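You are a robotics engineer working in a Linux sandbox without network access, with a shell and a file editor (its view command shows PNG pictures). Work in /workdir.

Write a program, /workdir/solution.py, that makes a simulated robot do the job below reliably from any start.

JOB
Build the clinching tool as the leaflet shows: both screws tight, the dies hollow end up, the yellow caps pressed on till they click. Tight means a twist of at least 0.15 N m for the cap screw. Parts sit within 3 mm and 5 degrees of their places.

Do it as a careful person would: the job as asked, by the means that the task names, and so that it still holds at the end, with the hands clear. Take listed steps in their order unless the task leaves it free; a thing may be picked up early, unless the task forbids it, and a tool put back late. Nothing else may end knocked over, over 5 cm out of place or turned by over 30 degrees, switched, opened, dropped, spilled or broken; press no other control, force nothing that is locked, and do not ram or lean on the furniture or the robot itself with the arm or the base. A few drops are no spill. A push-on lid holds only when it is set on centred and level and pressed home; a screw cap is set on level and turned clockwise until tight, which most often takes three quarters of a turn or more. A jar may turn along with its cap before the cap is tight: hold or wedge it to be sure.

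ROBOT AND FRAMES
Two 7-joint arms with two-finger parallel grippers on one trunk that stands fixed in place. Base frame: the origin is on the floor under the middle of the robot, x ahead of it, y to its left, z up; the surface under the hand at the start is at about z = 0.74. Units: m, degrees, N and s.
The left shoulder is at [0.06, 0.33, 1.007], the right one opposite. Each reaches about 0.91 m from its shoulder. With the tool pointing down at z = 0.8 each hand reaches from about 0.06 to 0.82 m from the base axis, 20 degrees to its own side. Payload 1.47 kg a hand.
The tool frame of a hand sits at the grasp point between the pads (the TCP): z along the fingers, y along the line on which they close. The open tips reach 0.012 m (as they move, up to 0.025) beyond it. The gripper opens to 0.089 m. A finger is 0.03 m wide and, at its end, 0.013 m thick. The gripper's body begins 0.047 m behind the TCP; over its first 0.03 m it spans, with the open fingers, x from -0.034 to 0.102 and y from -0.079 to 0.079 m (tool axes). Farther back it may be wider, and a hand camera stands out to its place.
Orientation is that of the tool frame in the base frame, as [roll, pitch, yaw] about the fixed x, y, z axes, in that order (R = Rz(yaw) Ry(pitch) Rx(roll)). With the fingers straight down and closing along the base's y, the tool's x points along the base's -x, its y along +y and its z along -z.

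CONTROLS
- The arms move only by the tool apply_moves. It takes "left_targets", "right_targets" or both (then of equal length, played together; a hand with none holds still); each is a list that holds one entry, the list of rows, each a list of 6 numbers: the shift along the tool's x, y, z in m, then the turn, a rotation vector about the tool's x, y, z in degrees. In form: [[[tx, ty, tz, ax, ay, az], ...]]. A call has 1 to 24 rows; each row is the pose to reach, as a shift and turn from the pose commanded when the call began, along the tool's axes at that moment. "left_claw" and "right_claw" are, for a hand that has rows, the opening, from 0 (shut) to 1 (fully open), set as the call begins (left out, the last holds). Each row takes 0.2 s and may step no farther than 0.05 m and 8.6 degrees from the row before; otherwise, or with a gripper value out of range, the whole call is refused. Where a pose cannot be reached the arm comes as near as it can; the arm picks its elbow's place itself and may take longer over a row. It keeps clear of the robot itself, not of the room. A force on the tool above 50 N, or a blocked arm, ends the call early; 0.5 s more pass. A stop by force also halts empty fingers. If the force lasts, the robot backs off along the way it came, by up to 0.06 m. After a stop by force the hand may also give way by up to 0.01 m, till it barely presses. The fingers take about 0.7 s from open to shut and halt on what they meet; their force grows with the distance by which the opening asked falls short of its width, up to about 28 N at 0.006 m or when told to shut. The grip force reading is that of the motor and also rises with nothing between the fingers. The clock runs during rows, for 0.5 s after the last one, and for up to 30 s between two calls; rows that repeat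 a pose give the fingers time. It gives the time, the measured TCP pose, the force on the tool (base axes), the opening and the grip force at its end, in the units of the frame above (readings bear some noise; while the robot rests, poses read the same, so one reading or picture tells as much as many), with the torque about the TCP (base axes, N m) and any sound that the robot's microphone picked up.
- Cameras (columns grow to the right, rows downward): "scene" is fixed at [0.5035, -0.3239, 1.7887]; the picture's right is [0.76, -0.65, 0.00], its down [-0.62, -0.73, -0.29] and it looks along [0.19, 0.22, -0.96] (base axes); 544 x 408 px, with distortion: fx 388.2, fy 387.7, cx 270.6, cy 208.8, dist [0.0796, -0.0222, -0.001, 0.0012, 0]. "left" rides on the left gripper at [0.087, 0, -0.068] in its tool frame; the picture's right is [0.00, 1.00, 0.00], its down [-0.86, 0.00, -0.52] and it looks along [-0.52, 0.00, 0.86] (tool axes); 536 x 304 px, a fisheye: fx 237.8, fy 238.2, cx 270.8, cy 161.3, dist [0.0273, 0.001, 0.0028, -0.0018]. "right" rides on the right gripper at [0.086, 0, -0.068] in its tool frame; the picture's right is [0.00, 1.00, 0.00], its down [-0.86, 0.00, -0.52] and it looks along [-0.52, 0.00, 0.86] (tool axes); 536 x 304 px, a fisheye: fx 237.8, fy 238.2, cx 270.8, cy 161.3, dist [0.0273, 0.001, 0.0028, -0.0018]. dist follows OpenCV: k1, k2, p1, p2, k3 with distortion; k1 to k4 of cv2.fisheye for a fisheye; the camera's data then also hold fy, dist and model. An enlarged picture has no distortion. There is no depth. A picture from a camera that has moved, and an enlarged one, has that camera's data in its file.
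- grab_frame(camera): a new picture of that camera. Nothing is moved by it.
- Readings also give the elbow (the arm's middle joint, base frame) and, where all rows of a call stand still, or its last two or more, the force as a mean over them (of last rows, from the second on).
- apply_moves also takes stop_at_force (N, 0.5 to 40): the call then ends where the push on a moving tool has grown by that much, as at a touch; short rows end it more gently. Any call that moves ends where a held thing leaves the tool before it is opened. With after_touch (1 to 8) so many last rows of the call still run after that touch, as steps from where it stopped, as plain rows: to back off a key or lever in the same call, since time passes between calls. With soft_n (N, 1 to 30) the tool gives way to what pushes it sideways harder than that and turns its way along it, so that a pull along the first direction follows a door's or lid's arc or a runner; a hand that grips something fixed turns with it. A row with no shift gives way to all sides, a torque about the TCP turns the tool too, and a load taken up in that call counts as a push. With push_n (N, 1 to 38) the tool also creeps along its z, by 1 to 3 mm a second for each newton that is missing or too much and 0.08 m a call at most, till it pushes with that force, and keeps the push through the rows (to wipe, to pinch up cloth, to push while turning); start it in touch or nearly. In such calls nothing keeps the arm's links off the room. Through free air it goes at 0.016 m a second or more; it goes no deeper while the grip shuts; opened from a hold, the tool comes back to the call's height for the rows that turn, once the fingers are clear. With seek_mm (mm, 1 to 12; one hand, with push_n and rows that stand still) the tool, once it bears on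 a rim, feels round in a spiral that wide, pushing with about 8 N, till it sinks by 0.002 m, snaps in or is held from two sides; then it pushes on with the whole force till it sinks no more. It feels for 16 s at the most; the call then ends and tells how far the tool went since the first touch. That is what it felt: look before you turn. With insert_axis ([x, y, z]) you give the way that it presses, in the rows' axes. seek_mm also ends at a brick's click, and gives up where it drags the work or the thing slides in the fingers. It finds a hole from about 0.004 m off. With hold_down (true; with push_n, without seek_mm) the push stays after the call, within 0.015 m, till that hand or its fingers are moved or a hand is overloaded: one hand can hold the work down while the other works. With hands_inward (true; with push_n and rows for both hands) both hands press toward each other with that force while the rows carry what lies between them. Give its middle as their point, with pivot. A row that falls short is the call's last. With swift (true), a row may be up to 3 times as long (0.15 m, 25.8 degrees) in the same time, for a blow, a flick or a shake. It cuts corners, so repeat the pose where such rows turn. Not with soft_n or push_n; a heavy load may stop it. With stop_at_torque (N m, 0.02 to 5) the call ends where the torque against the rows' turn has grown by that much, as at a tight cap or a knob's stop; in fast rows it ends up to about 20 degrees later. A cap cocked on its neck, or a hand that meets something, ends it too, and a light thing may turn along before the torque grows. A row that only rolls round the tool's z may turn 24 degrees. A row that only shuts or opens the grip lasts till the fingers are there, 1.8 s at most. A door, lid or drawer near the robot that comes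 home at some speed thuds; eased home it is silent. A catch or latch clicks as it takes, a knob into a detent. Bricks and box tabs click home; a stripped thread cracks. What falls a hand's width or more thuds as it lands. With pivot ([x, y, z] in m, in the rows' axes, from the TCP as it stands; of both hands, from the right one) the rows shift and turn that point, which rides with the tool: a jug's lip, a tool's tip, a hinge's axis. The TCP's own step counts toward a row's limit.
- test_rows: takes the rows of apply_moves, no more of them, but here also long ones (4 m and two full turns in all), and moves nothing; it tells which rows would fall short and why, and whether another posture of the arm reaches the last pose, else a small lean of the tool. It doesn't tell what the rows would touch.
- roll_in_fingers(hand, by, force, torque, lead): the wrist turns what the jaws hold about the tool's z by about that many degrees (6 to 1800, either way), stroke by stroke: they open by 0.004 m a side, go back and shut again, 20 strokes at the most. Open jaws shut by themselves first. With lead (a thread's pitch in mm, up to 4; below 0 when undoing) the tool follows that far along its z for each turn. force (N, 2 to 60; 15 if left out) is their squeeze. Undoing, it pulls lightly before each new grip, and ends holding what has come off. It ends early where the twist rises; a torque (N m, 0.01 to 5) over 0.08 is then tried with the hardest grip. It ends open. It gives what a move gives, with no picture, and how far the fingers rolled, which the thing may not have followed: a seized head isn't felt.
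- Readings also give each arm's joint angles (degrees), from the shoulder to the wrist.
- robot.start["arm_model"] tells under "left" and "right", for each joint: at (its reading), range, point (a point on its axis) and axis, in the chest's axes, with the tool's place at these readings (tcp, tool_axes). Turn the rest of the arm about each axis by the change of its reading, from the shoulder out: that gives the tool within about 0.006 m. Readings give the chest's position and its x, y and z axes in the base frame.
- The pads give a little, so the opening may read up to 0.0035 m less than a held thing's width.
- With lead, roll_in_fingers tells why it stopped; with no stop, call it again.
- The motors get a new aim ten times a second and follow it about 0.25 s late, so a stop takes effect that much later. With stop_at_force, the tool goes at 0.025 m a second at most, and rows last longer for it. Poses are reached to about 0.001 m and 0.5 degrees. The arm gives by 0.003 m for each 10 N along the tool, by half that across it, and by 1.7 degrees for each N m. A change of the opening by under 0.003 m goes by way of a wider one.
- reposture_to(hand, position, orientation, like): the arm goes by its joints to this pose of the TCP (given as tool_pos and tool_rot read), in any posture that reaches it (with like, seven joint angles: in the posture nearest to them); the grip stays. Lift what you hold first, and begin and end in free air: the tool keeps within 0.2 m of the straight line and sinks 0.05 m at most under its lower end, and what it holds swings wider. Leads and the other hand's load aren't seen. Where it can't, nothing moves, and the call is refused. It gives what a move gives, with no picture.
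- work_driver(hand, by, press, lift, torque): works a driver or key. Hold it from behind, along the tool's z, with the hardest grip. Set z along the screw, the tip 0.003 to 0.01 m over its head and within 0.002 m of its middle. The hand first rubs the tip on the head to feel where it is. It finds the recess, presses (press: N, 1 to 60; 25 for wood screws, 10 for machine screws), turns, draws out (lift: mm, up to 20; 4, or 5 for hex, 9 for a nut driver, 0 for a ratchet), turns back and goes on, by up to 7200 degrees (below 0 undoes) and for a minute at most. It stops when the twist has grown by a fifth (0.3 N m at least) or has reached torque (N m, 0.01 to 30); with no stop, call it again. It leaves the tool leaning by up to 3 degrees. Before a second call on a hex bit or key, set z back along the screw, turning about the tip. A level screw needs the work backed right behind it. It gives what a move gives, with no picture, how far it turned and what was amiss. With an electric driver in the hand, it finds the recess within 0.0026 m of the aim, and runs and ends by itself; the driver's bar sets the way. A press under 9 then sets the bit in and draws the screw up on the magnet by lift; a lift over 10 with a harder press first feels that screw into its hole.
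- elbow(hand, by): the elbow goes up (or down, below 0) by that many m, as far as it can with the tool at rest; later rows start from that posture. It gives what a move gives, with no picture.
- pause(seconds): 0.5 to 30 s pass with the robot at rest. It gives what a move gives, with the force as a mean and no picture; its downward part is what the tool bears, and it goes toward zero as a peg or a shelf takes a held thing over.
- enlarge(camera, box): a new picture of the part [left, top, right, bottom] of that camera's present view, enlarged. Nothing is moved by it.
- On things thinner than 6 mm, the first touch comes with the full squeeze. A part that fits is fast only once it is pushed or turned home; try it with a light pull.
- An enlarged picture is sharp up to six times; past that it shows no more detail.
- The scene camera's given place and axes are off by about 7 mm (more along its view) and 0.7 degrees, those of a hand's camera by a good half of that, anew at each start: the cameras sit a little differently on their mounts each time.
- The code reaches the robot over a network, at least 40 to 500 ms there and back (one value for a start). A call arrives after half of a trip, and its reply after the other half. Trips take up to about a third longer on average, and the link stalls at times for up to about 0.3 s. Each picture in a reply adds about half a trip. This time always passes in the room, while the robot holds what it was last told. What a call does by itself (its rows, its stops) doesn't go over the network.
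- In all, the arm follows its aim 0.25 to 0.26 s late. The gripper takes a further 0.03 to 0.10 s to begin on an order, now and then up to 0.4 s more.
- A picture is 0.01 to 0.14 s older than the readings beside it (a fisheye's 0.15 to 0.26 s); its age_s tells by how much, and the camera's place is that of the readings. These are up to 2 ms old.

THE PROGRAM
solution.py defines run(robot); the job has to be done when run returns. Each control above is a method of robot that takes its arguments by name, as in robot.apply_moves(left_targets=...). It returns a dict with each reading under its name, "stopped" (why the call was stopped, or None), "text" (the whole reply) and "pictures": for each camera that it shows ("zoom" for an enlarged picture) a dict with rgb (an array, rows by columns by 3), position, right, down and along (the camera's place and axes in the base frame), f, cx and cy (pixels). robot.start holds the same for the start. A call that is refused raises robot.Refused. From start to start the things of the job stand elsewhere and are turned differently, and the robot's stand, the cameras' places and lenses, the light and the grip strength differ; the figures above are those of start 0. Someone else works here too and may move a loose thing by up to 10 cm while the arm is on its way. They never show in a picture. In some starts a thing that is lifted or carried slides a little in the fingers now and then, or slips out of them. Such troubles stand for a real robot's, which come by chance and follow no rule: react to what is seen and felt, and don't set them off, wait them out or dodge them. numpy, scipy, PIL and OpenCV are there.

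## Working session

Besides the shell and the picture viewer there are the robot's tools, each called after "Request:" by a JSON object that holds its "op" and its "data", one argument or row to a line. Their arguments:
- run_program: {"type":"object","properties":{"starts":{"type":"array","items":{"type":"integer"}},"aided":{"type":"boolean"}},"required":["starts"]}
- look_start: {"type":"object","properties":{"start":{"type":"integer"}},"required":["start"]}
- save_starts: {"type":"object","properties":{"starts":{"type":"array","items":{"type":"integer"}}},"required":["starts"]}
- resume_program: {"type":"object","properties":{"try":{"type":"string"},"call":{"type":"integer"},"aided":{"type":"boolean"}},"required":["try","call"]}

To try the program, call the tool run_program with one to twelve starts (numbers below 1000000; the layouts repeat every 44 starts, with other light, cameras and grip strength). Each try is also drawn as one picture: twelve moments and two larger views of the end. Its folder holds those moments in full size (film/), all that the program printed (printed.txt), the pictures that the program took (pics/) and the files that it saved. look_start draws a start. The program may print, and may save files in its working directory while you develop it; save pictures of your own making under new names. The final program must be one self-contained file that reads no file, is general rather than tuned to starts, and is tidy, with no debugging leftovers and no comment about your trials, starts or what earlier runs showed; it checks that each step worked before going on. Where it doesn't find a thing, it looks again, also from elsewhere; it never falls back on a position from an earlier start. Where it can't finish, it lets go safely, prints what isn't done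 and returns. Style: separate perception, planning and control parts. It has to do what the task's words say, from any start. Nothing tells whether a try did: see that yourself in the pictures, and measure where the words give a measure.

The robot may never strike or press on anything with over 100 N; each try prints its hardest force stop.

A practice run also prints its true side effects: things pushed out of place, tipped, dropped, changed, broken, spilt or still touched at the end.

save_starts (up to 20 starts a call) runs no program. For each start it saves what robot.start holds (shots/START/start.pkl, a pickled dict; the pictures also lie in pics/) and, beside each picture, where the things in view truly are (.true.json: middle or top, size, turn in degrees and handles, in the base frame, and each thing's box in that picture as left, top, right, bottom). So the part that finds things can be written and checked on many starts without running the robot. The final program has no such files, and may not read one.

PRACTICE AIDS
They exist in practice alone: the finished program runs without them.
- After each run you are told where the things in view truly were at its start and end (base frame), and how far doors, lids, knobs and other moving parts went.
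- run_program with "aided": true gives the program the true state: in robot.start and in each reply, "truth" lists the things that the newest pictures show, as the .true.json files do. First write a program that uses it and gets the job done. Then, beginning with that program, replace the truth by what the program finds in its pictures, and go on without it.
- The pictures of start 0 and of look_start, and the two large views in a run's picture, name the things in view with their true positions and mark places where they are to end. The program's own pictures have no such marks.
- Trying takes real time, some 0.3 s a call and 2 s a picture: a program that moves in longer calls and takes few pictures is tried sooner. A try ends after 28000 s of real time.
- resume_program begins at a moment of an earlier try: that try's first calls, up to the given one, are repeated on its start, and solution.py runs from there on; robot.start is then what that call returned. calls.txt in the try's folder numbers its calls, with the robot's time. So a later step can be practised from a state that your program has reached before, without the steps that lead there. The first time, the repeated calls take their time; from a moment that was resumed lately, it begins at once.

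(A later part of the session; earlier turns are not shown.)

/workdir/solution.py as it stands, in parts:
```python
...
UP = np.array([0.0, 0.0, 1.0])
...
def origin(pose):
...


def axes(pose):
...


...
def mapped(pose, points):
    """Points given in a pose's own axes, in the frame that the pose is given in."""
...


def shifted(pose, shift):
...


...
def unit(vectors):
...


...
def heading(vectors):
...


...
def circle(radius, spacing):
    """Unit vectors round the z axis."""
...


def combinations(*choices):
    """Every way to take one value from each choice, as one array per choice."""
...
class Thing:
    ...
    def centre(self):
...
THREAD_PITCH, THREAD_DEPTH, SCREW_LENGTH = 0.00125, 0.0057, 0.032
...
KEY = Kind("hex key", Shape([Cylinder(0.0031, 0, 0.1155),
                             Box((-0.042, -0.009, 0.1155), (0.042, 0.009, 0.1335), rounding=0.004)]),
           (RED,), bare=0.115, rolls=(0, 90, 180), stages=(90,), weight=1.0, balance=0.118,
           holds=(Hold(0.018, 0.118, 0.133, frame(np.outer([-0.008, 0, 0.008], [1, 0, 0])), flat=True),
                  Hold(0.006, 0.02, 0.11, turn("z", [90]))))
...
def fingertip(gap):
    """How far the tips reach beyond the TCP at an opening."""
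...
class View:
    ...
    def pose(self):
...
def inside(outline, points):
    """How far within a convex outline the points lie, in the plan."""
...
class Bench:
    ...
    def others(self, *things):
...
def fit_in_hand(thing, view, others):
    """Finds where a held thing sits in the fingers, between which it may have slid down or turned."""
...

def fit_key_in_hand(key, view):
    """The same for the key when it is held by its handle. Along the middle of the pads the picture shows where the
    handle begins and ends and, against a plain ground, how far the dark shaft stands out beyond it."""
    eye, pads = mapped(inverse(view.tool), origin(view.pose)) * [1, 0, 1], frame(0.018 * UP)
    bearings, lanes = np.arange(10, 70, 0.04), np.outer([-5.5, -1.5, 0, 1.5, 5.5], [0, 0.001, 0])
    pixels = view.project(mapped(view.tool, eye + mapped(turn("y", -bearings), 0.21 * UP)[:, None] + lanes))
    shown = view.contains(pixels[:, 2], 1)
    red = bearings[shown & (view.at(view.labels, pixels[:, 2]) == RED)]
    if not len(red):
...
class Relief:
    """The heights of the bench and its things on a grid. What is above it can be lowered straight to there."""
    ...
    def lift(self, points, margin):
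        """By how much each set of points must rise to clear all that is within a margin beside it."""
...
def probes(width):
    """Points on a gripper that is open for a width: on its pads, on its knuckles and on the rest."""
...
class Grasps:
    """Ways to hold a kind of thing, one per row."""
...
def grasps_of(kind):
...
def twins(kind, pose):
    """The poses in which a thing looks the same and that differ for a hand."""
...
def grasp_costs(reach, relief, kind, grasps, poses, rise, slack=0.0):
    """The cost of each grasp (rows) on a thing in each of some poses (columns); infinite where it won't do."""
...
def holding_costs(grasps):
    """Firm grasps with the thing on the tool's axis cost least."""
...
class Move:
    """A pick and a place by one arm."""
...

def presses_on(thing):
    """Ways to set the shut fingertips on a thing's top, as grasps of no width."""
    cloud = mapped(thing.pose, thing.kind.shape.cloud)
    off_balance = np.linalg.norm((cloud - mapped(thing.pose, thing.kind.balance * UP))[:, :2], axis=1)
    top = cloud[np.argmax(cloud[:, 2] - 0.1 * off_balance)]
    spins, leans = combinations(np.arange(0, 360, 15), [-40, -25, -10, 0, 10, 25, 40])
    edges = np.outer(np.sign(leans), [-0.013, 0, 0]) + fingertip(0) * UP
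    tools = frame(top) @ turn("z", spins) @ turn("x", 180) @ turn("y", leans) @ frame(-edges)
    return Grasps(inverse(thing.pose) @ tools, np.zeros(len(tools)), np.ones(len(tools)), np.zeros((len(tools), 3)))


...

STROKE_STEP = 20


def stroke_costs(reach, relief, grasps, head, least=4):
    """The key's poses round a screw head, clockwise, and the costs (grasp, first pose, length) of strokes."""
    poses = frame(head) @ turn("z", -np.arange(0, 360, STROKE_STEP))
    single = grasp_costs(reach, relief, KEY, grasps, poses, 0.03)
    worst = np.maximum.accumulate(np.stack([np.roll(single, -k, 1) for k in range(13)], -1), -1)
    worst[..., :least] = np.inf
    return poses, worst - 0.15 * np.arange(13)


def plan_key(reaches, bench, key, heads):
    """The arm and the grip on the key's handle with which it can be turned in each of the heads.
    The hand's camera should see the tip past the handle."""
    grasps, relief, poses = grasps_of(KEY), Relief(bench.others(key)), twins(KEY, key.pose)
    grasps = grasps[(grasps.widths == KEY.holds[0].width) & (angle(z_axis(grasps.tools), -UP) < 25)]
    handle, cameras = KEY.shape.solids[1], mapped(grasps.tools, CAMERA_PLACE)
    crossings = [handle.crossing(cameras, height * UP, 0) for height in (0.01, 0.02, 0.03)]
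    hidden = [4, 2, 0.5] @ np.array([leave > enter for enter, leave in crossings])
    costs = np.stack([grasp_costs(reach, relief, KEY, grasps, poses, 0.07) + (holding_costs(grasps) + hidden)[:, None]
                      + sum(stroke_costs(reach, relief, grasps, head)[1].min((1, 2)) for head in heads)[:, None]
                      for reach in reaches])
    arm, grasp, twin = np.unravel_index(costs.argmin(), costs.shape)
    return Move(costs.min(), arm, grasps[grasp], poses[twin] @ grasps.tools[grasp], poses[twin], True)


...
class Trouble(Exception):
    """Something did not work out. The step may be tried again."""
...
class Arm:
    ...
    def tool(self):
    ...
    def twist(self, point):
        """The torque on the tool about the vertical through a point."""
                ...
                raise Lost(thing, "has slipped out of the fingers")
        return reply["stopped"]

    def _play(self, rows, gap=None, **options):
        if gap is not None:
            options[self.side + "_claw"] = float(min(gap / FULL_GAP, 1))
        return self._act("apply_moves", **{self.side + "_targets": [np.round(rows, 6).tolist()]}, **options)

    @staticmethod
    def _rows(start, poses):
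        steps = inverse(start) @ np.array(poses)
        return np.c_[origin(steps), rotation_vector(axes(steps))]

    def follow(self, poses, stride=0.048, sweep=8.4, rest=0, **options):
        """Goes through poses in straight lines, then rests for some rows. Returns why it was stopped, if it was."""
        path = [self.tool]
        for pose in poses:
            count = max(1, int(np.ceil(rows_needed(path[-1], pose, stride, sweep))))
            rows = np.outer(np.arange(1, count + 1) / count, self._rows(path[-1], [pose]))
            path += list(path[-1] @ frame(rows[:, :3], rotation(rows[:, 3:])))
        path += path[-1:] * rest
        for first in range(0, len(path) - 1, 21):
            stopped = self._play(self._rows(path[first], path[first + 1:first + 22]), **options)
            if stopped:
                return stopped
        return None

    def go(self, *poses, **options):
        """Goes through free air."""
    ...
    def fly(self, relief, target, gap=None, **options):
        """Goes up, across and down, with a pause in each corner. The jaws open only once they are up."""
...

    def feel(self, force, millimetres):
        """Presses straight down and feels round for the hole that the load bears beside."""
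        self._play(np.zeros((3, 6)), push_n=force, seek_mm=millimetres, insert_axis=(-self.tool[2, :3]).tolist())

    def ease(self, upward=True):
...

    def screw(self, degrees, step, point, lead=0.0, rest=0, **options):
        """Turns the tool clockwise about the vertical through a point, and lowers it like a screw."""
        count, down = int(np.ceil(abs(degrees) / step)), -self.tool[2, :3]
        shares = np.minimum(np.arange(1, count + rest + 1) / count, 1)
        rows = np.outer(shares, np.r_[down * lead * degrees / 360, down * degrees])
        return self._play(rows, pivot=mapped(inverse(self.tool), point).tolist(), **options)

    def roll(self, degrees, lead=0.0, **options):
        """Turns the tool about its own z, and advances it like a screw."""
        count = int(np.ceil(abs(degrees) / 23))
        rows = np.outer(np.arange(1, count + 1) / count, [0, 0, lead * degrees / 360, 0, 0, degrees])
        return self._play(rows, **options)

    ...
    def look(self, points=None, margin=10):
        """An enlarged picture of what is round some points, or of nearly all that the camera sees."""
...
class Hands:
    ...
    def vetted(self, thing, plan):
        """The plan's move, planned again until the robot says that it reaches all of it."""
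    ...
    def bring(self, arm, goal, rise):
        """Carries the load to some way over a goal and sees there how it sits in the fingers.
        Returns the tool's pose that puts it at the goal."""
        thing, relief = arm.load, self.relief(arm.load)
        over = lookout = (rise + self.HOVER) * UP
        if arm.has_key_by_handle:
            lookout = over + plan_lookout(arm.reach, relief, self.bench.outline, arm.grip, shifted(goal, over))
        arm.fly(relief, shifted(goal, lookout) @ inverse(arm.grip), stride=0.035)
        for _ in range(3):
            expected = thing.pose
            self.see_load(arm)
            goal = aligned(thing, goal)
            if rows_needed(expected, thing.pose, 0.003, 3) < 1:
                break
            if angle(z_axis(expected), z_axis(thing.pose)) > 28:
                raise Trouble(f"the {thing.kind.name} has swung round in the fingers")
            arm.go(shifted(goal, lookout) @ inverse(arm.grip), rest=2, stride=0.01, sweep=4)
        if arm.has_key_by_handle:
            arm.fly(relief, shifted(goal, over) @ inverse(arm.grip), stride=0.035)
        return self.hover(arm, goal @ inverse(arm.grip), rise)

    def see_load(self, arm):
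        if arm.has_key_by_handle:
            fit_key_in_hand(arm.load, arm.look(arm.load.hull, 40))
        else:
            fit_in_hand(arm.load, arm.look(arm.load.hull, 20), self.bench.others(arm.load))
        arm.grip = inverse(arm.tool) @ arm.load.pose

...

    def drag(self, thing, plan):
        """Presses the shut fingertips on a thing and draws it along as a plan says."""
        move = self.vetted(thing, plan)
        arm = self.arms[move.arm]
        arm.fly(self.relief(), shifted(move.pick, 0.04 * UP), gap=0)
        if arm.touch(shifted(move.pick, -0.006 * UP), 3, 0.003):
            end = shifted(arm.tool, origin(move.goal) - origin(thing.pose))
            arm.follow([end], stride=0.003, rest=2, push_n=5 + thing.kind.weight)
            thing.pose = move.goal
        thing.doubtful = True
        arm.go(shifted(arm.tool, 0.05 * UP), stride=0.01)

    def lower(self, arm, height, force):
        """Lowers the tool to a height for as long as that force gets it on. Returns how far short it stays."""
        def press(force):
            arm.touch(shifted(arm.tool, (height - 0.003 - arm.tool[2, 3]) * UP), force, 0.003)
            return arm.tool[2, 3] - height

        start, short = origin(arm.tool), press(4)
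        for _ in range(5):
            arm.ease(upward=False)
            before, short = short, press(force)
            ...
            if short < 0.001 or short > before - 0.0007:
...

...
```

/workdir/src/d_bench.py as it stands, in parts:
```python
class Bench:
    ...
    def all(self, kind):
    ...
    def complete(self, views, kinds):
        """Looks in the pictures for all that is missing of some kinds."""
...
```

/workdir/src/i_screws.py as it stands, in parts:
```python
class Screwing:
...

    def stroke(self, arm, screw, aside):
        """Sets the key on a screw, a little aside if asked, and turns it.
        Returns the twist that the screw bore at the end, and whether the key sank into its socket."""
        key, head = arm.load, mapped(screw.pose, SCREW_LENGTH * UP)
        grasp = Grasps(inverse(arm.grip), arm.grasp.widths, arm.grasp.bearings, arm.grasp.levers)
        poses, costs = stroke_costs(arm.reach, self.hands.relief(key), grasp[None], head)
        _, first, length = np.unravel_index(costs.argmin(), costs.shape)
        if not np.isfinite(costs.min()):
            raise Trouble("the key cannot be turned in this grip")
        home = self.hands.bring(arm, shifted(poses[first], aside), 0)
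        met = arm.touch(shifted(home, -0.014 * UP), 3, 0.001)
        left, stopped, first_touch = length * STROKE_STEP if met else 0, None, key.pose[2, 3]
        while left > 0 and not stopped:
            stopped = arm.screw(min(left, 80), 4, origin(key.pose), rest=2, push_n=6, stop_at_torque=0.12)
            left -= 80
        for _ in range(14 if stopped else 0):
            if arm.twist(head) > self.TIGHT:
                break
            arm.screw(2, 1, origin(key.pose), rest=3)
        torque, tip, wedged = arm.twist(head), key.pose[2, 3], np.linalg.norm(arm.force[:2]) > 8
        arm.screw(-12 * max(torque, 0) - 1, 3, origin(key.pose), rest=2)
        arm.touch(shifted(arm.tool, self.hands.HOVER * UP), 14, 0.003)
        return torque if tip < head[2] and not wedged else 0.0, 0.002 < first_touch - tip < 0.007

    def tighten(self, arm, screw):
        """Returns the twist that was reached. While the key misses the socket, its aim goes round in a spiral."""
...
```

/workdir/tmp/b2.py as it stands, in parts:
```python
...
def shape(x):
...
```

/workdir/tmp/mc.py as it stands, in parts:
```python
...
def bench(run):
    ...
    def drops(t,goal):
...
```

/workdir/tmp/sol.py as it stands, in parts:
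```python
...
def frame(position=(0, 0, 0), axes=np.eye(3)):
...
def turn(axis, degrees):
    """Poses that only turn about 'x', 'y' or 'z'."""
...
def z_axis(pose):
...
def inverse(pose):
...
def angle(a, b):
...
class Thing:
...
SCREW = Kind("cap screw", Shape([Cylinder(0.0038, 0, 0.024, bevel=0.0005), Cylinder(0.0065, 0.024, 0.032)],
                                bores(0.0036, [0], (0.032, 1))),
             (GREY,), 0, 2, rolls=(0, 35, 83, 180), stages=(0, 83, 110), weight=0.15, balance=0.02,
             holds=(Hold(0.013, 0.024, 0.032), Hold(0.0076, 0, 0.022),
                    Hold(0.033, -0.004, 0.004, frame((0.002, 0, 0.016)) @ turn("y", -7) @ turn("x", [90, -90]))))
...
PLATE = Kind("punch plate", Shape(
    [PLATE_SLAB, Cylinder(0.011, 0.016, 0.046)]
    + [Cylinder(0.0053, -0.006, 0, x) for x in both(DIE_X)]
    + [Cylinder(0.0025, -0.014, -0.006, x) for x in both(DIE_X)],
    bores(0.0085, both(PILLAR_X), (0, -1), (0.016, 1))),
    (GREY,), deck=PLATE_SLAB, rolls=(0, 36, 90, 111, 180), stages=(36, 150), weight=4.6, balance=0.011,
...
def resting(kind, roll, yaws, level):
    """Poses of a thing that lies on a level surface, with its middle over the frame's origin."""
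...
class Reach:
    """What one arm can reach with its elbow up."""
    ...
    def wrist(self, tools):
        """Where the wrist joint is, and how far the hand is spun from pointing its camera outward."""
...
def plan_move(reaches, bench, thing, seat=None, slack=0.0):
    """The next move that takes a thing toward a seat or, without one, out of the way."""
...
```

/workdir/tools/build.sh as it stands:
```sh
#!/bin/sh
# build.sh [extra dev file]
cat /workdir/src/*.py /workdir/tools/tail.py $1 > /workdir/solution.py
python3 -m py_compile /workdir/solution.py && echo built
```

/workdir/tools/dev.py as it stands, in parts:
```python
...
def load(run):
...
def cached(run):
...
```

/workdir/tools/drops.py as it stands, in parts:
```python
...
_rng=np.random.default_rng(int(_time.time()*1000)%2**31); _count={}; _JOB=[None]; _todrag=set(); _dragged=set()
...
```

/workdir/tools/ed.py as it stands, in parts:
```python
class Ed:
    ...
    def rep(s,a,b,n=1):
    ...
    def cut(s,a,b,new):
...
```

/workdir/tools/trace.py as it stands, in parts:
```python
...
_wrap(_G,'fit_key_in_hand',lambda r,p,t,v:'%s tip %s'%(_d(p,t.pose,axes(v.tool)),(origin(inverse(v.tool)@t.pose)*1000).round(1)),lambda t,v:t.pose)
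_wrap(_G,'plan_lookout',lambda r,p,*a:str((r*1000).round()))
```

```bash
cd /workdir; cat > tmp/k12.py <<'EOF'
exec(open('/workdir/tools/dev.py').read())
start,log=pickle.load(open('/workdir/runs/037_start35/rec.pkl','rb'))
K={k[0]:k for k in pickle.load(open('/workdir/runs/037_start35/keylog.pkl','rb'))}
R=S.Reach(np.add(start["chest position"], start["arm_model"]['right']["point"][0]))
for c in (343,467,524,565,610):
    g=S.inverse(K[c][4])@K[c][2]
    for hy in (0.01,0.09):
        P=S.frame([0.62,hy,0.791])@S.turn('z',-np.arange(0,360,20))@S.inverse(g)
        w,spin=R.wrist(P)
        d=np.linalg.norm(w+0.03*S.UP-R.shoulder,axis=1)
        print(c,hy,'lean %.1f'%S.angle(S.z_axis(P[0]),-S.UP),' '.join('%d/%d'%(s,x*1000) for s,x in zip(spin,d) if x<0.645))
print([ (i,str({k:v for k,v in r.items() if 'short' in k})[:200]) for i,(n,kw,r) in enumerate(log) if n=='test_rows' and any('short' in k for k in r)])
EOF
python3 tmp/k12.py; tail -22 runs/037_start35/trace.txt | cut -c1-130
```

```text
343 0.01 lean 8.8 -32/594 -52/600 -72/607 -92/616 -112/624 -131/631 -151/636 -170/638 169/637 150/633 130/627 110/619 91/611 71/603 50/596 30/592 9/590 -11/591
343 0.09 lean 8.8 -37/638 -58/644 65/644 45/637 24/634 3/632 -17/634
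467 0.01 lean 10.4 -33/581 -53/589 -74/600 -93/611 -113/623 -132/633 -152/641 169/644 149/640 130/632 111/621 91/609 71/598 51/588 30/580 9/577 -11/577
467 0.09 lean 10.4 -38/626 -59/635 65/637 45/628 24/622 3/619 -17/621
524 0.01 lean 9.0 -32/589 -53/597 -73/606 -92/615 -112/624 -131/632 -151/637 -170/639 169/637 150/632 130/625 111/616 91/606 71/597 50/590 30/585 9/583 -11/585
524 0.09 lean 9.0 -38/634 -58/642 65/637 45/631 24/627 3/626 -17/628
565 0.01 lean 9.0 -32/589 -53/596 -73/604 -93/613 -112/622 -132/630 -151/635 -171/638 169/638 149/634 130/628 110/619 91/610 71/601 50/594 30/588 9/585 -11/586
565 0.09 lean 9.0 -38/634 -58/640 65/642 45/635 24/630 3/628 -17/629
610 0.01 lean 5.6 -31/604 -51/606 -71/609 -91/612 -111/616 -131/619 -151/621 -171/622 168/622 148/620 129/618 109/615 89/611 69/608 49/605 29/603 8/602 -11/603
610 0.09 lean 5.6 
[(53, "{'right hand would fall short': 'row 1 (row 1: the arm is stretched; short by 0.02 m and 0.0 degrees; no clear posture reaches the last pose from here; it does with the tool turned by [6.0, -14.0, 0.0")]
 575  1020 TROUBLE the key cannot be turned in this grip 
 576  1022 plan_lookout [-64. -28.   0.] 
 579  1029 fit_key_in_hand d(-1.2 0.5 -0.4)mm (-0.1 -0.6 -0.5)deg tip [-3.740e+01  1.000e-01  1.345e+02] 
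 579  1029 general q0.74 tip [-3.730e+01  1.000e-01  1.344e+02]
 588  1045 lower short -0.9 calls 3 F[-0.62 -0.62  2.81]  
 592  1049 track hex key True q0.70 d(-0.2 -0.3 0.0)mm (-0.8 0.2 -0.6)deg 
 595  1056 recover done 
 595  1056 plan_key hex key R c2.9 seat w18 b30 lean9/9 spin92/92 
 600  1064 track hex key True q0.73 d(0.0 -0.1 -0.1)mm (-0.4 0.1 0.5)deg 
 605  1074 plan_lookout [-126.  -30.    0.] 
 608  1081 fit_key_in_hand d(9.4 -0.1 5.6)mm (0.0 4.2 0.2)deg tip [-3.030e+01 -1.000e-01  1.371e+02] 
 608  1081 general q0.66 tip [-29.2  -0.2 136.7]
 610  1083 fit_key_in_hand d(0.4 0.2 0.1)mm (-0.0 0.2 -0.2)deg tip [-2.980e+01  1.000e-01  1.373e+02] 
 610  1083 general q0.74 tip [-3.000e+01  1.000e-01  1.371e+02]
 620  1102 stroke True sank True calls 15 peak 0.33 
 620  1102 plan_lookout [ -0. -50.   0.] 
 623  1109 fit_key_in_hand d(5.0 -0.3 2.1)mm (0.1 2.4 0.3)deg tip [-24.8  -0.2 139.4] 
 623  1109 general q0.72 tip [-26.4  -0.7 138.7]
 625  1111 fit_key_in_hand d(0.4 -0.1 -0.9)mm (0.0 0.2 0.0)deg tip [-24.4  -0.3 138.5] 
 625  1111 general q0.71 tip [-24.3  -0.4 139.7]
 634  1127 lower short 0.3 calls 3 F[ 0.4 -0.4  1. ]  
 638  1132 track hex key True q0.27 d(0.0 -0.2 -0.0)mm (-0.6 0.1 0.4)deg 
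```

```bash
cd /workdir; cat tools/drops.py; cat tools/ed.py; grep -n "plan_drag" runs/0[23]*/trace.txt | cut -c1-190 | grep -v 037_ | head -30
```

```text
# ---- development: lets go of loads on purpose ----
_P,_PER_TASK,_DRAG=0.55,1,True
_rng=np.random.default_rng(int(_time.time()*1000)%2**31); _count={}; _JOB=[None]; _todrag=set(); _dragged=set()
_fly=Arm.fly
def _dropping(arm,relief,target,**o):
    name=(_JOB[0].tasks or [['end']])[0][0]
    if arm.load and _count.get(name,0)<_PER_TASK and np.linalg.norm(origin(target)-origin(arm.tool))>0.1 and _rng.random()<_P:
        _count[name]=_count.get(name,0)+1
        path=arm.flight(relief,target); k=int(np.clip(_rng.uniform(0,1.1)*len(path),1,len(path)-1))
        arm.go(path[0],*path[:k],**o)
        t,arm.load=arm.load,None
        arm.follow(path[k:min(k+2,len(path)-1)] if k<len(path)-1 else [arm.tool],gap=arm.gap+0.012,rest=3,**o)
        _t('DROP',t.kind.name,t.centre.round(3),'at %d/%d'%(k,len(path)))
        if _DRAG and t.kind not in _dragged and _rng.random()<0.5: _todrag.add(t.kind)
        raise Lost(t,'was let go on purpose')
    return _fly(arm,relief,target,**o)
Arm.fly=_dropping
_take=Job.take
def _taking(s,thing,*a):
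    if thing.kind in _todrag and (tilt(thing.pose)>20 or thing.kind in (BLOCK,CAP)):
        _todrag.discard(thing.kind); _dragged.add(thing.kind); _t('FORCED DRAG',thing.kind.name,thing.centre.round(4),'T%.0f'%tilt(thing.pose))
        return s.hands.drag(thing,partial(plan_drag,s.reaches,s.bench,thing))
    return _take(s,thing,*a)
Job.take=_taking
_init=Job.__init__
def _initing(s,robot): _init(s,robot); _JOB[0]=s
Job.__init__=_initing
_rec=Job.recover; _n={}
def _recovering(s,tr):
    _n[s.tasks[0][0]]=_n.get(s.tasks[0][0],0)+1
    if _n[s.tasks[0][0]]>5 or REC.clock>4200: raise Missing('dev: too many tries')
    return _rec(s,tr)
Job.recover=_recovering
class Ed:
    def __init__(s,name):
        import glob; s.p=glob.glob(f'/workdir/src/{name}*')[0]; s.s=open(s.p).read()
    def rep(s,a,b,n=1):
        assert s.s.count(a)>=1 and (n==0 or s.s.count(a)==n),(s.s.count(a),a); s.s=s.s.replace(a,b); s.save(); return s
    def cut(s,a,b,new):
        i=s.s.index(a); j=len(s.s) if b is None else s.s.index(b,i+1); s.s=s.s[:i]+new+s.s[j:]; s.save(); return s
    def save(s): open(s.p,'w').write(s.s)
runs/022_start4/trace.txt:40: 214   419 plan_drag cap screw L c0.4 stage[0.75 0.29] T80 w0 b1000 lean10/10 spin-4/1 d(30.4 -63.1 0.0)mm (0.0 0.0 0.0)deg 
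runs/022_start5/trace.txt:21: 159   310 plan_drag die block R c0.1 stage[0.47 0.07] T9 w0 b1000 lean0/0 spin-3/1 d(39.0 -8.9 0.0)mm (0.0 0.0 0.0)deg [9.6s]
runs/022_start5/trace.txt:39: 246   518 plan_drag cap screw L c0.0 stage[ 0.24 -0.1 ] T80 w0 b1000 lean0/0 spin1/9 d(-54.7 -43.6 0.0)mm (0.0 0.0 0.0)deg [4.4s]
runs/022_start8/trace.txt:112: 581  1152 plan_drag spring R c0.0 stage[ 0.55 -0.09] T91 w0 b1000 lean0/0 spin-20/-24 d(-68.2 15.6 0.0)mm (0.0 0.0 0.0)deg [19.6s]
runs/022_start8/trace.txt:133: 777  1542 plan_drag punch plate R c1.0 stage[ 0.66 -0.4 ] T111 w0 b1000 lean0/0 spin-2/-8 d(30.4 63.1 0.0)mm (0.0 0.0 0.0)deg [6.0s]
runs/025_start14/trace.txt:92: 585  1172 plan_drag yellow cap R c0.7 stage[ 0.41 -0.19] T180 w0 b1000 lean25/25 spin4/12 d(0.0 -40.0 0.0)mm (0.0 0.0 0.0)deg [34.6s]
runs/025_start14/trace.txt:97: 608  1241 plan_drag yellow cap L c0.0 stage[ 0.34 -0.21] T180 w0 b1000 lean0/0 spin-5/2 d(-68.2 -15.6 0.0)mm (0.0 0.0 0.0)deg [49.7s]
runs/025_start14/trace.txt:103: 634  1321 plan_drag yellow cap L c0.0 stage[ 0.33 -0.17] T180 w0 b1000 lean0/0 spin1/1 d(-17.4 36.0 0.0)mm (0.0 0.0 0.0)deg [46.9s]
runs/025_start14/trace.txt:109: 654  1383 plan_drag yellow cap L c0.0 stage[ 0.34 -0.21] T180 w0 b1000 lean0/0 spin2/2 d(17.4 -36.0 0.0)mm (0.0 0.0 0.0)deg [26.3s]
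runs/025_start14/trace.txt:115: 674  1446 plan_drag yellow cap L c0.0 stage[ 0.36 -0.19] T180 w0 b1000 lean0/0 spin3/1 d(15.6 12.5 0.0)mm (0.0 0.0 0.0)deg [46.7s]
runs/025_start14/trace.txt:121: 694  1507 plan_drag yellow cap L c0.0 stage[ 0.38 -0.2 ] T180 w0 b1000 lean0/0 spin1/-1 d(19.5 -4.5 0.0)mm (0.0 0.0 0.0)deg [40.4s]
runs/025_start14/trace.txt:127: 714  1568 plan_drag yellow cap L c0.0 stage[ 0.36 -0.19] T180 w0 b1000 lean0/0 spin-1/0 d(-19.5 4.5 0.0)mm (0.0 0.0 0.0)deg [52.6s]
runs/025_start14/trace.txt:133: 734  1629 plan_drag yellow cap L c0.0 stage[ 0.33 -0.13] T180 w0 b1000 lean0/0 spin1/1 d(-30.4 63.1 0.0)mm (0.0 0.0 0.0)deg [31.3s]
runs/025_start14/trace.txt:140: 759  1708 plan_drag yellow cap L c0.0 stage[ 0.36 -0.2 ] T180 w0 b1000 lean0/0 spin-1/-0 d(30.4 -63.1 0.0)mm (0.0 0.0 0.0)deg [28.6s]
runs/025_start14/trace.txt:146: 780  1773 plan_drag yellow cap L c0.0 stage[ 0.33 -0.13] T180 w0 b1000 lean0/0 spin1/1 d(-30.4 63.1 0.0)mm (0.0 0.0 0.0)deg [24.5s]
runs/025_start14/trace.txt:151: 801  1838 plan_drag yellow cap L c0.0 stage[ 0.36 -0.2 ] T180 w0 b1000 lean0/0 spin0/1 d(30.4 -63.1 0.0)mm (0.0 0.0 0.0)deg [24.1s]
runs/025_start14/trace.txt:157: 822  1903 plan_drag yellow cap L c0.0 stage[ 0.34 -0.2 ] T180 w0 b1000 lean0/0 spin0/2 d(-19.5 -4.5 0.0)mm (0.0 0.0 0.0)deg [35.0s]
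runs/025_start14/trace.txt:163: 842  1964 plan_drag yellow cap L c0.0 stage[ 0.33 -0.18] T180 w0 b1000 lean0/0 spin3/3 d(-8.7 18.0 0.0)mm (0.0 0.0 0.0)deg [33.3s]
runs/025_start14/trace.txt:169: 862  2025 plan_drag yellow cap L c0.0 stage[ 0.32 -0.17] T180 w0 b1000 lean0/0 spin1/1 d(-8.7 18.0 0.0)mm (0.0 0.0 0.0)deg [25.8s]
runs/025_start14/trace.txt:175: 882  2086 plan_drag yellow cap L c0.0 stage[ 0.39 -0.18] T180 w0 b1000 lean0/0 spin2/-3 d(68.2 -15.6 0.0)mm (0.0 0.0 0.0)deg [35.4s]
runs/025_start14/trace.txt:181: 903  2152 plan_drag yellow cap L c0.0 stage[ 0.36 -0.21] T180 w0 b1000 lean0/0 spin-2/1 d(-31.3 -24.9 0.0)mm (0.0 0.0 0.0)deg [43.9s]
runs/025_start14/trace.txt:197: 967  2318 plan_drag yellow cap L c0.0 stage[ 0.33 -0.25] T180 w0 b1000 lean0/0 spin9/6 d(39.0 8.9 0.0)mm (0.0 0.0 0.0)deg [14.6s]
runs/025_start14/trace.txt:204: 995  2402 plan_drag yellow cap R c0.0 stage[ 0.34 -0.24] T180 w0 b1000 lean0/0 spin-4/-4 d(19.5 4.5 0.0)mm (0.0 0.0 0.0)deg [23.5s]
runs/025_start14/trace.txt:210:1021  2480 plan_drag yellow cap R c0.0 stage[ 0.32 -0.25] T180 w0 b1000 lean0/0 spin-4/-4 d(-19.5 -4.5 0.0)mm (0.0 0.0 0.0)deg [38.4s]
runs/025_start14/trace.txt:216:1044  2547 plan_drag yellow cap L c0.0 stage[ 0.34 -0.21] T180 w0 b1000 lean0/0 spin5/2 d(17.4 36.0 0.0)mm (0.0 0.0 0.0)deg [31.3s]
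runs/025_start14/trace.txt:222:1070  2626 plan_drag yellow cap L c0.0 stage[ 0.35 -0.23] T180 w0 b1000 lean0/0 spin3/3 d(8.7 -18.0 0.0)mm (0.0 0.0 0.0)deg [31.1s]
runs/025_start14/trace.txt:228:1090  2688 plan_drag yellow cap R c0.0 stage[ 0.42 -0.22] T180 w0 b1000 lean0/0 spin-3/-2 d(68.2 15.6 0.0)mm (0.0 0.0 0.0)deg [45.3s]
runs/025_start14/trace.txt:234:1116  2771 plan_drag yellow cap R c0.0 stage[ 0.35 -0.23] T180 w0 b1000 lean0/0 spin-2/-2 d(-68.2 -15.6 0.0)mm (0.0 0.0 0.0)deg [34.9s]
runs/025_start14/trace.txt:240:1141  2844 plan_drag yellow cap R c0.0 stage[ 0.34 -0.24] T180 w0 b1000 lean0/0 spin-4/-3 d(-15.6 -12.5 0.0)mm (0.0 0.0 0.0)deg [47.4s]
runs/025_start14/trace.txt:250:1183  2948 plan_drag yellow cap R c0.0 stage[ 0.39 -0.2 ] T180 w0 b1000 lean0/0 spin-2/-6 d(54.7 43.6 0.0)mm (0.0 0.0 0.0)deg [26.0s]
```

```bash
cd /workdir; cat > tmp/e.py <<'EOF'
exec(open('/workdir/tools/ed.py').read())
Ed('d_').cut('def fit_key_in_hand','# ====','')
e=Ed('e_')
e.cut('def presses_on(thing):','STROKE_STEP = 20','''def tips_at(place, spins):
    """The shut hand, spun and leant in many ways, with the lowest edge of its fingertips at a place."""
    spins, leans = combinations(spins, [-40, -25, -10, 0, 10, 25, 40])
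    edges = np.outer(np.sign(leans), [-0.013, 0, 0]) + fingertip(0) * UP
    return frame(place) @ turn("z", spins) @ turn("x", 180) @ turn("y", leans) @ frame(-edges)


def presses_on(thing):
    """Poses that press the shut fingertips on a thing's top."""
    cloud = mapped(thing.pose, thing.kind.shape.cloud)
    off_balance = np.linalg.norm((cloud - mapped(thing.pose, thing.kind.balance * UP))[:, :2], axis=1)
    return tips_at(cloud[np.argmax(cloud[:, 2] - 0.1 * off_balance)] - 0.004 * UP, np.arange(0, 360, 15))


def rakes_behind(thing, way):
    """Poses that have the shut fingertips low behind a thing which is to go some way."""
    cloud = mapped(thing.pose, thing.kind.shape.cloud)
    tools = tips_at(np.r_[thing.centre[:2], cloud[:, 2].min() + 0.004], heading(way) + np.arange(0, 360, 90))
    fingers = mapped(tools, np.concatenate(probes(0)[:2]))
    fronts = np.where(fingers[..., 2] < cloud[:, 2].max() + 0.006, fingers @ way, 0).max(1, initial=-np.inf)
    tools = shifted(tools, np.outer((cloud @ way).min() - 0.006 - fronts, way))
    return tools[Relief([thing]).lift(mapped(tools, np.concatenate(probes(0))), 0.002) < 0]


def plan_drag(reaches, bench, thing):
    """A stroke of the fingertips that takes a thing to where it is easier to grip. They rake it if they can get
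    behind it, since a round thing tends to roll out from under them."""
    kind, relief, presses = thing.kind, Relief(bench.others(thing)), presses_on(thing)
    cloud, moves = mapped(thing.pose, kind.shape.cloud), [Move(np.inf)]
    for shift in np.concatenate([length * circle(length, 1) for length in (0.02, 0.04, 0.07)]):
        poses = shifted(thing.pose, np.outer(np.linspace(0, 1, 5), shift))
        rubs = relief.lift(mapped(poses, kind.shape.cloud), 0)
        if rubs.max() > max(rubs[0], 0) + 0.002 or inside(bench.outline, cloud + shift).min() < 0.04:
            continue
        tools = np.concatenate([presses, rakes_behind(thing, unit(shift))])
        tips = Grasps(inverse(thing.pose) @ tools, np.zeros(len(tools)), np.ones(len(tools)), 0 * origin(tools))
        costs = np.stack([grasp_costs(reach, relief, kind, tips, poses, 0.04).max(1) for reach in reaches])
        costs[:, :len(presses)] += 6
        if np.isfinite(costs.min()):
            arm, best = np.unravel_index(costs.argmin(), costs.shape)
            gripping = min(grasp_costs(reach, relief, kind, grasps_of(kind), twins(kind, poses[-1]), 0.06).min()
                           for reach in reaches)
            crowding = np.mean([relief.lift((cloud + shift)[:, None], margin) > 0.003 for margin in (0.012, 0.026)])
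            moves.append(Move(costs.min() + min(gripping, 30) + 10 * crowding, arm, tips[best], tools[best], poses[-1]))
    return min(moves, key=lambda move: move.cost)


''')
e.rep("fingers @ way, 0).max(1, initial=-np.inf)","fingers @ way, -np.inf).max(1)")
e.cut('def stroke_costs(','def plan_key(','''def stroke_costs(reach, relief, grasps, head, rise):
    """The key's poses round a screw head, clockwise, and the costs (grasp, first pose, length) of strokes.
    It takes a sixth of a turn for the key to be sure to meet the socket's shape."""
    poses = frame(head) @ turn("z", -np.arange(0, 360, STROKE_STEP))
    single = grasp_costs(reach, relief, KEY, grasps, poses, rise)
    worst = np.maximum.accumulate(np.stack([np.roll(single, -k, 1) for k in range(13)], -1), -1)
    worst[..., :4] += [np.inf, np.inf, np.inf, 10]
    return poses, worst - 0.15 * np.arange(13)


''')
e.rep('''    costs = np.stack([grasp_costs(reach, relief, KEY, grasps, poses, 0.07) + (holding_costs(grasps) + hidden)[:, None]
                      + sum(stroke_costs(reach, relief, grasps, head)[1].min((1, 2)) for head in heads)[:, None]
                      for reach in reaches])
''','''    costs = np.stack([grasp_costs(reach, relief, KEY, grasps, poses, 0.07) + (holding_costs(grasps) + hidden)[:, None]
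                      + sum(stroke_costs(reach, relief, grasps, head, 0.03)[1].min((1, 2)) for head in heads)[:, None]
                      for reach in reaches])
''')
f=Ed('f_')
f.cut('    def screw(self','    def roll(self','''    def screw(self, degrees, step, point, shift=np.zeros(3), rest=0, **options):
        """Turns the tool clockwise about the vertical through a point, after a small shift of that point."""
        count, down = int(np.ceil(abs(degrees) / step)), -self.tool[2, :3]
        turns = np.outer(np.minimum(np.arange(1, count + rest + 1) / count, 1), down * degrees)
        rows = np.c_[np.tile(shift @ axes(self.tool), (len(turns), 1)), turns]
        return self._play(rows, pivot=mapped(inverse(self.tool), point).tolist(), **options)

''')
f.rep('''    def feel(self, force, millimetres):
        """Presses straight down and feels round for the hole that the load bears beside."""
        self._play(np.zeros((3, 6)), push_n=force, seek_mm=millimetres, insert_axis=(-self.tool[2, :3]).tolist())
''','''    def pressing(self, force):
        """The options for a move during which the tool presses straight down."""
        return {"push_n": force, "insert_axis": (-self.tool[2, :3]).tolist()}

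    def feel(self, force, millimetres):
        """Feels round for the hole that the load bears beside."""
        self._play(np.zeros((3, 6)), seek_mm=millimetres, **self.pressing(force))
''')
h=Ed('h_')
h.rep('''        if arm.has_key_by_handle:
            fit_key_in_hand(arm.load, arm.look(arm.load.hull, 40))
        else:
            fit_in_hand(arm.load, arm.look(arm.load.hull, 20), self.bench.others(arm.load))
''','''        fit_in_hand(arm.load, arm.look(arm.load.hull, 20), self.bench.others(arm.load))
''')
h.cut('    def drag(self','    def lower(self','''    def drag(self, thing, plan):
        """Sets the shut fingertips behind a thing or on it, and draws it along as a plan says."""
        move = self.vetted(thing, plan)
        arm, force = self.arms[move.arm], 5 + thing.kind.weight
        arm.fly(self.relief(), shifted(move.pick, 0.04 * UP), gap=0)
        on_top = arm.touch(move.pick, 3, 0.003)
        end = shifted(arm.tool, origin(move.goal) - origin(thing.pose))
        if on_top:
            arm.follow([end], stride=0.003, rest=2, **arm.pressing(force))
        else:
            arm.touch(end, force, 0.003)
        thing.pose, thing.doubtful = move.goal, True
        arm.follow([shifted(arm.tool, 0.05 * UP)], stride=0.01, rest=2)

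''')
i=Ed('i_')
i.cut('    def stroke(self','    def tighten(self','''    def stroke(self, arm, screw, aside):
        """Sets the key on a screw, a little aside if asked, and turns it.
        Returns the twist that the screw bore at the end, and whether the key sank into its socket."""
        key, head = arm.load, mapped(screw.pose, SCREW_LENGTH * UP)
        grasp = Grasps(inverse(arm.grip), arm.grasp.widths, arm.grasp.bearings, arm.grasp.levers)
        poses, costs = stroke_costs(arm.reach, self.hands.relief(key), grasp[None], head, self.hands.HOVER)
        _, first, length = np.unravel_index(costs.argmin(), costs.shape)
        if not np.isfinite(costs.min()):
            raise Trouble("the key cannot be turned in this grip")
        home = self.hands.bring(arm, shifted(poses[first], aside), 0)
        stopped, sank = self.turn_on(arm, head + aside, length) if arm.touch(shifted(home, -0.014 * UP), 3, 0.001) \\
            else (None, False)
        for _ in range(14 if stopped else 0):
            if arm.twist(head) > self.TIGHT:
                break
            arm.screw(2, 1, origin(key.pose), rest=3)
        torque, tip, wedged = arm.twist(head), key.pose[2, 3], np.linalg.norm(arm.force[:2]) > 8
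        arm.screw(-12 * max(torque, 0) - 1, 3, origin(key.pose), rest=2)
        arm.touch(shifted(arm.tool, self.hands.HOVER * UP), 14, 0.003)
        return torque if tip < head[2] and not wedged else 0.0, sank

''')
i.rep('''        stopped, sank = self.turn_on(arm, head + aside, length) if arm.touch(shifted(home, -0.014 * UP), 3, 0.001) \\
            else (None, False)
''','''        met = arm.touch(shifted(home, -0.014 * UP), 3, 0.001)
        stopped, sank = self.turn_key(arm, head + aside, length if met else 0)
''')
i.rep('''    def tighten(self''','''    @staticmethod
    def turn_key(arm, aim, steps):
        """Presses the key down and turns it. Until its tip sinks in, it is steered back to the aim between steps.
        Returns whether a twist stopped it, and whether it sank as deep as a socket is."""
        key, touch, depth, stopped = arm.load, arm.load.pose[2, 3], 0, None
        while steps > 0 and depth < 0.007 and not stopped:
            tip, seeking = origin(key.pose), depth < 0.002
            stopped = arm.screw(STROKE_STEP * (1 if seeking else min(steps, 4)), 4, tip, (aim - tip) * [1, 1, 0] * seeking,
                                rest=2, stop_at_torque=0.12, **arm.pressing(6))
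            steps, depth = steps - (1 if seeking else 4), touch - key.pose[2, 3]
        return bool(stopped), 0.002 < depth < 0.007

    def tighten(self''')
i.rep('''            tip, seeking = origin(key.pose), depth < 0.002
            stopped = arm.screw(STROKE_STEP * (1 if seeking else min(steps, 4)), 4, tip, (aim - tip) * [1, 1, 0] * seeking,
                                rest=2, stop_at_torque=0.12, **arm.pressing(6))
            steps, depth = steps - (1 if seeking else 4), touch - key.pose[2, 3]
''','''            tip = origin(key.pose)
            count, shift = (1, (aim - tip) * [1, 1, 0]) if depth < 0.002 else (min(steps, 4), np.zeros(3))
            stopped = arm.screw(count * STROKE_STEP, 4, tip, shift, rest=2, stop_at_torque=0.12, **arm.pressing(6))
            steps, depth = steps - count, touch - key.pose[2, 3]
''')
t=open('/workdir/tools/trace.py').read()
t=''.join(l for l in t.splitlines(True) if 'fit_key_in_hand' not in l and "'plan_lookout'" not in l)
open('/workdir/tools/trace.py','w').write(t)
EOF
python3 tmp/e.py; awk 'length>120{print FILENAME": "FNR}' src/*.py; sed -n '/def stroke/,$p' src/i_screws.py; tools/build.sh tools/trace.py; python3 -m pyflakes solution.py 2>&1 | head
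```

```text
    def stroke(self, arm, screw, aside):
        """Sets the key on a screw, a little aside if asked, and turns it.
        Returns the twist that the screw bore at the end, and whether the key sank into its socket."""
        key, head = arm.load, mapped(screw.pose, SCREW_LENGTH * UP)
        grasp = Grasps(inverse(arm.grip), arm.grasp.widths, arm.grasp.bearings, arm.grasp.levers)
        poses, costs = stroke_costs(arm.reach, self.hands.relief(key), grasp[None], head)
        _, first, length = np.unravel_index(costs.argmin(), costs.shape)
        if not np.isfinite(costs.min()):
            raise Trouble("the key cannot be turned in this grip")
        home = self.hands.bring(arm, shifted(poses[first], aside), 0)
        met = arm.touch(shifted(home, -0.014 * UP), 3, 0.001)
        left, stopped, first_touch = length * STROKE_STEP if met else 0, None, key.pose[2, 3]
        while left > 0 and not stopped:
            stopped = arm.screw(min(left, 80), 4, origin(key.pose), rest=2, push_n=6, stop_at_torque=0.12)
            left -= 80
        for _ in range(14 if stopped else 0):
            if arm.twist(head) > self.TIGHT:
                break
            arm.screw(2, 1, origin(key.pose), rest=3)
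        torque, tip, wedged = arm.twist(head), key.pose[2, 3], np.linalg.norm(arm.force[:2]) > 8
        arm.screw(-12 * max(torque, 0) - 1, 3, origin(key.pose), rest=2)
        arm.touch(shifted(arm.tool, self.hands.HOVER * UP), 14, 0.003)
        return torque if tip < head[2] and not wedged else 0.0, 0.002 < first_touch - tip < 0.007

    def tighten(self, arm, screw):
        """Returns the twist that was reached. While the key misses the socket, its aim goes round in a spiral."""
        misses = 0
        for _ in range(24):
            twist, sank = self.stroke(arm, screw, mapped(turn("z", 137.5 * misses), [0.0008 * np.sqrt(misses), 0, 0]))
            if twist > self.TIGHT:
                return twist
            misses += not sank
            if misses > 9:
                break
        raise Trouble("a screw does not come tight")


built
python3.13: No module named pyflakesTraceback (most recent call last):
  File "/workdir/tmp/e.py", line 2, in <module>
    Ed('d_').cut('def fit_key_in_hand','# ====','')
    ~~~~~~~~~~~~^^^^^^^^^^^^^^^^^^^^^^^^^^^^^^^^^^^
  File "<string>", line 7, in cut
ValueError: substring not found
```

```bash
cd /workdir; sed -i "s/Ed('d_').cut('def fit_key_in_hand','# ====','')/Ed('d_').cut('def fit_key_in_hand',None,'')/" tmp/e.py; python3 tmp/e.py; awk 'length>120{print FILENAME": "FNR}' src/*.py; sed -n '/def stroke/,$p' src/i_screws.py; tail -5 src/d_bench.py | cat -A | cut -c1-80; tools/build.sh tools/trace.py; grep -n "GRAIN" src/*.py
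cat > tmp/k13.py <<'EOF'
exec(open('/workdir/tools/dev.py').read())
V,b,base=cached('036_start44')
start,log=pickle.load(open('/workdir/runs/037_start44/rec.pkl','rb'))
R=[S.Reach(np.add(start["chest position"], start["arm_model"][h]["point"][0])) for h in('left','right')]
b.complete(V[2:22],S.FIXTURES+S.PARTS)
for t in b.things: print(t.kind.name,t.centre.round(3),'%.0f'%S.heading(t.pose[:3,0]))
for t in b.all(S.SCREW): b.things.remove(t)
pickle.dump(([(t.kind.name,t.pose) for t in b.things],b.outline),open('tmp/b44.pkl','wb'))
for yaw in range(0,360,45):
    P=S.resting(S.SCREW,83,np.array([yaw]),0.74)[0]; t=S.Thing(S.SCREW,P); t.pose=S.shifted(P,(np.array([0.79,0.017,0])-t.centre)*[1,1,0]); b.things.append(t)
    t0=time.time(); m0=S.plan_move(R,b,t,base.pose@S.frame((0.04,0,0.025)),0.013); m=S.plan_drag(R,b,t)
    print(yaw,'move %.1f'%m0.cost,'drag %.1f'%m.cost,m.arm,((S.origin(m.goal)-S.origin(t.pose))*1000).round(),'tip',((S.mapped(m.pick,S.fingertip(0)*S.UP)-t.centre)*1000).round(),'lean %.0f'%S.angle(S.z_axis(m.pick),-S.UP),'%.1fs'%(time.time()-t0))
    b.things.remove(t)
EOF
timeout 550 python3 tmp/k13.py
```

```text
    def stroke(self, arm, screw, aside):
        """Sets the key on a screw, a little aside if asked, and turns it.
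        Returns the twist that the screw bore at the end, and whether the key sank into its socket."""
        key, head = arm.load, mapped(screw.pose, SCREW_LENGTH * UP)
        grasp = Grasps(inverse(arm.grip), arm.grasp.widths, arm.grasp.bearings, arm.grasp.levers)
        poses, costs = stroke_costs(arm.reach, self.hands.relief(key), grasp[None], head, self.hands.HOVER)
        _, first, length = np.unravel_index(costs.argmin(), costs.shape)
        if not np.isfinite(costs.min()):
            raise Trouble("the key cannot be turned in this grip")
        home = self.hands.bring(arm, shifted(poses[first], aside), 0)
        met = arm.touch(shifted(home, -0.014 * UP), 3, 0.001)
        stopped, sank = self.turn_key(arm, head + aside, length if met else 0)
        for _ in range(14 if stopped else 0):
            if arm.twist(head) > self.TIGHT:
                break
            arm.screw(2, 1, origin(key.pose), rest=3)
        torque, tip, wedged = arm.twist(head), key.pose[2, 3], np.linalg.norm(arm.force[:2]) > 8
        arm.screw(-12 * max(torque, 0) - 1, 3, origin(key.pose), rest=2)
        arm.touch(shifted(arm.tool, self.hands.HOVER * UP), 14, 0.003)
        return torque if tip < head[2] and not wedged else 0.0, sank

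    @staticmethod
    def turn_key(arm, aim, steps):
        """Presses the key down and turns it. Until its tip sinks in, it is steered back to the aim between steps.
        Returns whether a twist stopped it, and whether it sank as deep as a socket is."""
        key, touch, depth, stopped = arm.load, arm.load.pose[2, 3], 0, None
        while steps > 0 and depth < 0.007 and not stopped:
            tip = origin(key.pose)
            count, shift = (1, (aim - tip) * [1, 1, 0]) if depth < 0.002 else (min(steps, 4), np.zeros(3))
            stopped = arm.screw(count * STROKE_STEP, 4, tip, shift, rest=2, stop_at_torque=0.12, **arm.pressing(6))
            steps, depth = steps - count, touch - key.pose[2, 3]
        return bool(stopped), 0.002 < depth < 0.007

    def tighten(self, arm, screw):
        """Returns the twist that was reached. While the key misses the socket, its aim goes round in a spiral."""
        misses = 0
        for _ in range(24):
            twist, sank = self.stroke(arm, screw, mapped(turn("z", 137.5 * misses), [0.0008 * np.sqrt(misses), 0, 0]))
            if twist > self.TIGHT:
                return twist
            misses += not sank
            if misses > 9:
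                break
        raise Trouble("a screw does not come tight")


    if score > POSSIBLE:$
        thing.pose = seen.pose$
    return score$
$
$
built
src/c_perception.py:7:GRAIN = np.float32(1 / 64)                                  # pictures are kept as whole multiples of this
src/c_perception.py:11:    return np.int8(np.clip(np.round(values / GRAIN), -127, 127))
src/c_perception.py:44:        self.image = np.uint16(cv2.GaussianBlur(np.asarray(picture["rgb"], np.float32), (0, 0), 0.8) / GRAIN)
src/c_perception.py:76:        colours = GRAIN * self.at(self.image, pixels[self.contains(pixels)]) + 1
src/c_perception.py:84:        red, green, blue = cv2.split(np.log(GRAIN * self.image * self.camera.balance + 6))
src/c_perception.py:97:        shade = np.sqrt(GRAIN * self.image + 10) * 20
src/c_perception.py:112:            self._fields[blur] = packed(cv2.GaussianBlur(GRAIN * self.edges[..., 1:], (0, 0), blur) * 2.3 * blur)
src/c_perception.py:170:        profile = sum(GRAIN * cv2.remap(self.image, (lines + k * along).astype(np.float32), None, cv2.INTER_LINEAR,
src/c_perception.py:197:            cosine, sine = np.moveaxis(GRAIN * view.at(view.field(blur), pixels), -1, 0)
src/c_perception.py:262:            near = GRAIN * view.at(view.edges, pixels[:, None] + across)
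src/c_perception.py:369:            strange = grown(GRAIN * view.edges[..., 0] > 0.7, 1) & ~view.drawing(plain, 3)
leaflet [ 1.09  -0.159  0.873] -86
base [ 0.719 -0.151  0.755] 90
rack [0.819 0.159 0.749] 90
rest [ 0.819 -0.441  0.753] 90
key holder [ 0.689 -0.531  0.765] 90
hex key [ 0.691 -0.548  0.816] 89
punch plate [ 0.846 -0.219  0.77 ] 67
die block [0.708 0.283 0.749] 73
spring [ 0.597 -0.274  0.762] 0
spring [ 0.591 -0.166  0.762] -12
pillar [0.6   0.271 0.792] -2
pillar [0.598 0.069 0.792] 0
yellow cap [ 0.637 -0.33   0.75 ] -8
yellow cap [ 0.587 -0.502  0.75 ] -5
die [ 0.603 -0.036  0.755] 6
die [0.574 0.172 0.755] -5
cap screw [0.764 0.028 0.756] -6
cap screw [0.889 0.193 0.756] -13
0 move inf drag 3.9 1 [-55.  44.   0.] tip [ 37. -17.   7.] lean 40 1.4s
45 move 19.1 drag 4.2 1 [-55.  44.   0.] tip [ 39. -18.   7.] lean 40 2.5s
90 move inf drag 4.2 1 [-55.  44.   0.] tip [ 38. -18.   7.] lean 40 1.1s
135 move inf drag 3.8 1 [-55.  44.   0.] tip [ 32. -13.   7.] lean 40 0.9s
180 move inf drag 3.9 1 [-55.  44.   0.] tip [ 35. -15.   7.] lean 40 1.0s
225 move 18.9 drag 3.8 1 [-55.  44.   0.] tip [ 38. -18.   7.] lean 40 2.6s
270 move inf drag 3.6 0 [ 16. -12.   0.] tip [-28.  22.   4.] lean 25 1.2s
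315 move 9.8 drag 3.8 1 [-55.  44.   0.] tip [ 30. -11.   7.] lean 40 2.7s
```

```bash
cd /workdir; python3 - <<'EOF'
s=open('/workdir/tools/drops.py').read()
s=s.replace("_rng.random()<_P:","_rng.random()<{SCREW:0.7,KEY:0,PLATE:0.1}.get(arm.load.kind,0.25):")
s=s.replace("k=int(np.clip(_rng.uniform(0,1.1)*len(path),1,len(path)-1))","k=int(np.clip(_rng.uniform(0,0.5)*len(path),1,len(path)-1))")
s=s.replace("t.kind not in _dragged and _rng.random()<0.5","t.kind not in _dragged").replace("4200","2900")
open('/workdir/tmp/drops2.py','w').write(s)
EOF
cat tools/trace.py tmp/drops2.py > tmp/dev_extra.py; tools/build.sh tmp/dev_extra.py; rm -rf tmp/src_040; cp -r src tmp/src_040
```

```text
built
```

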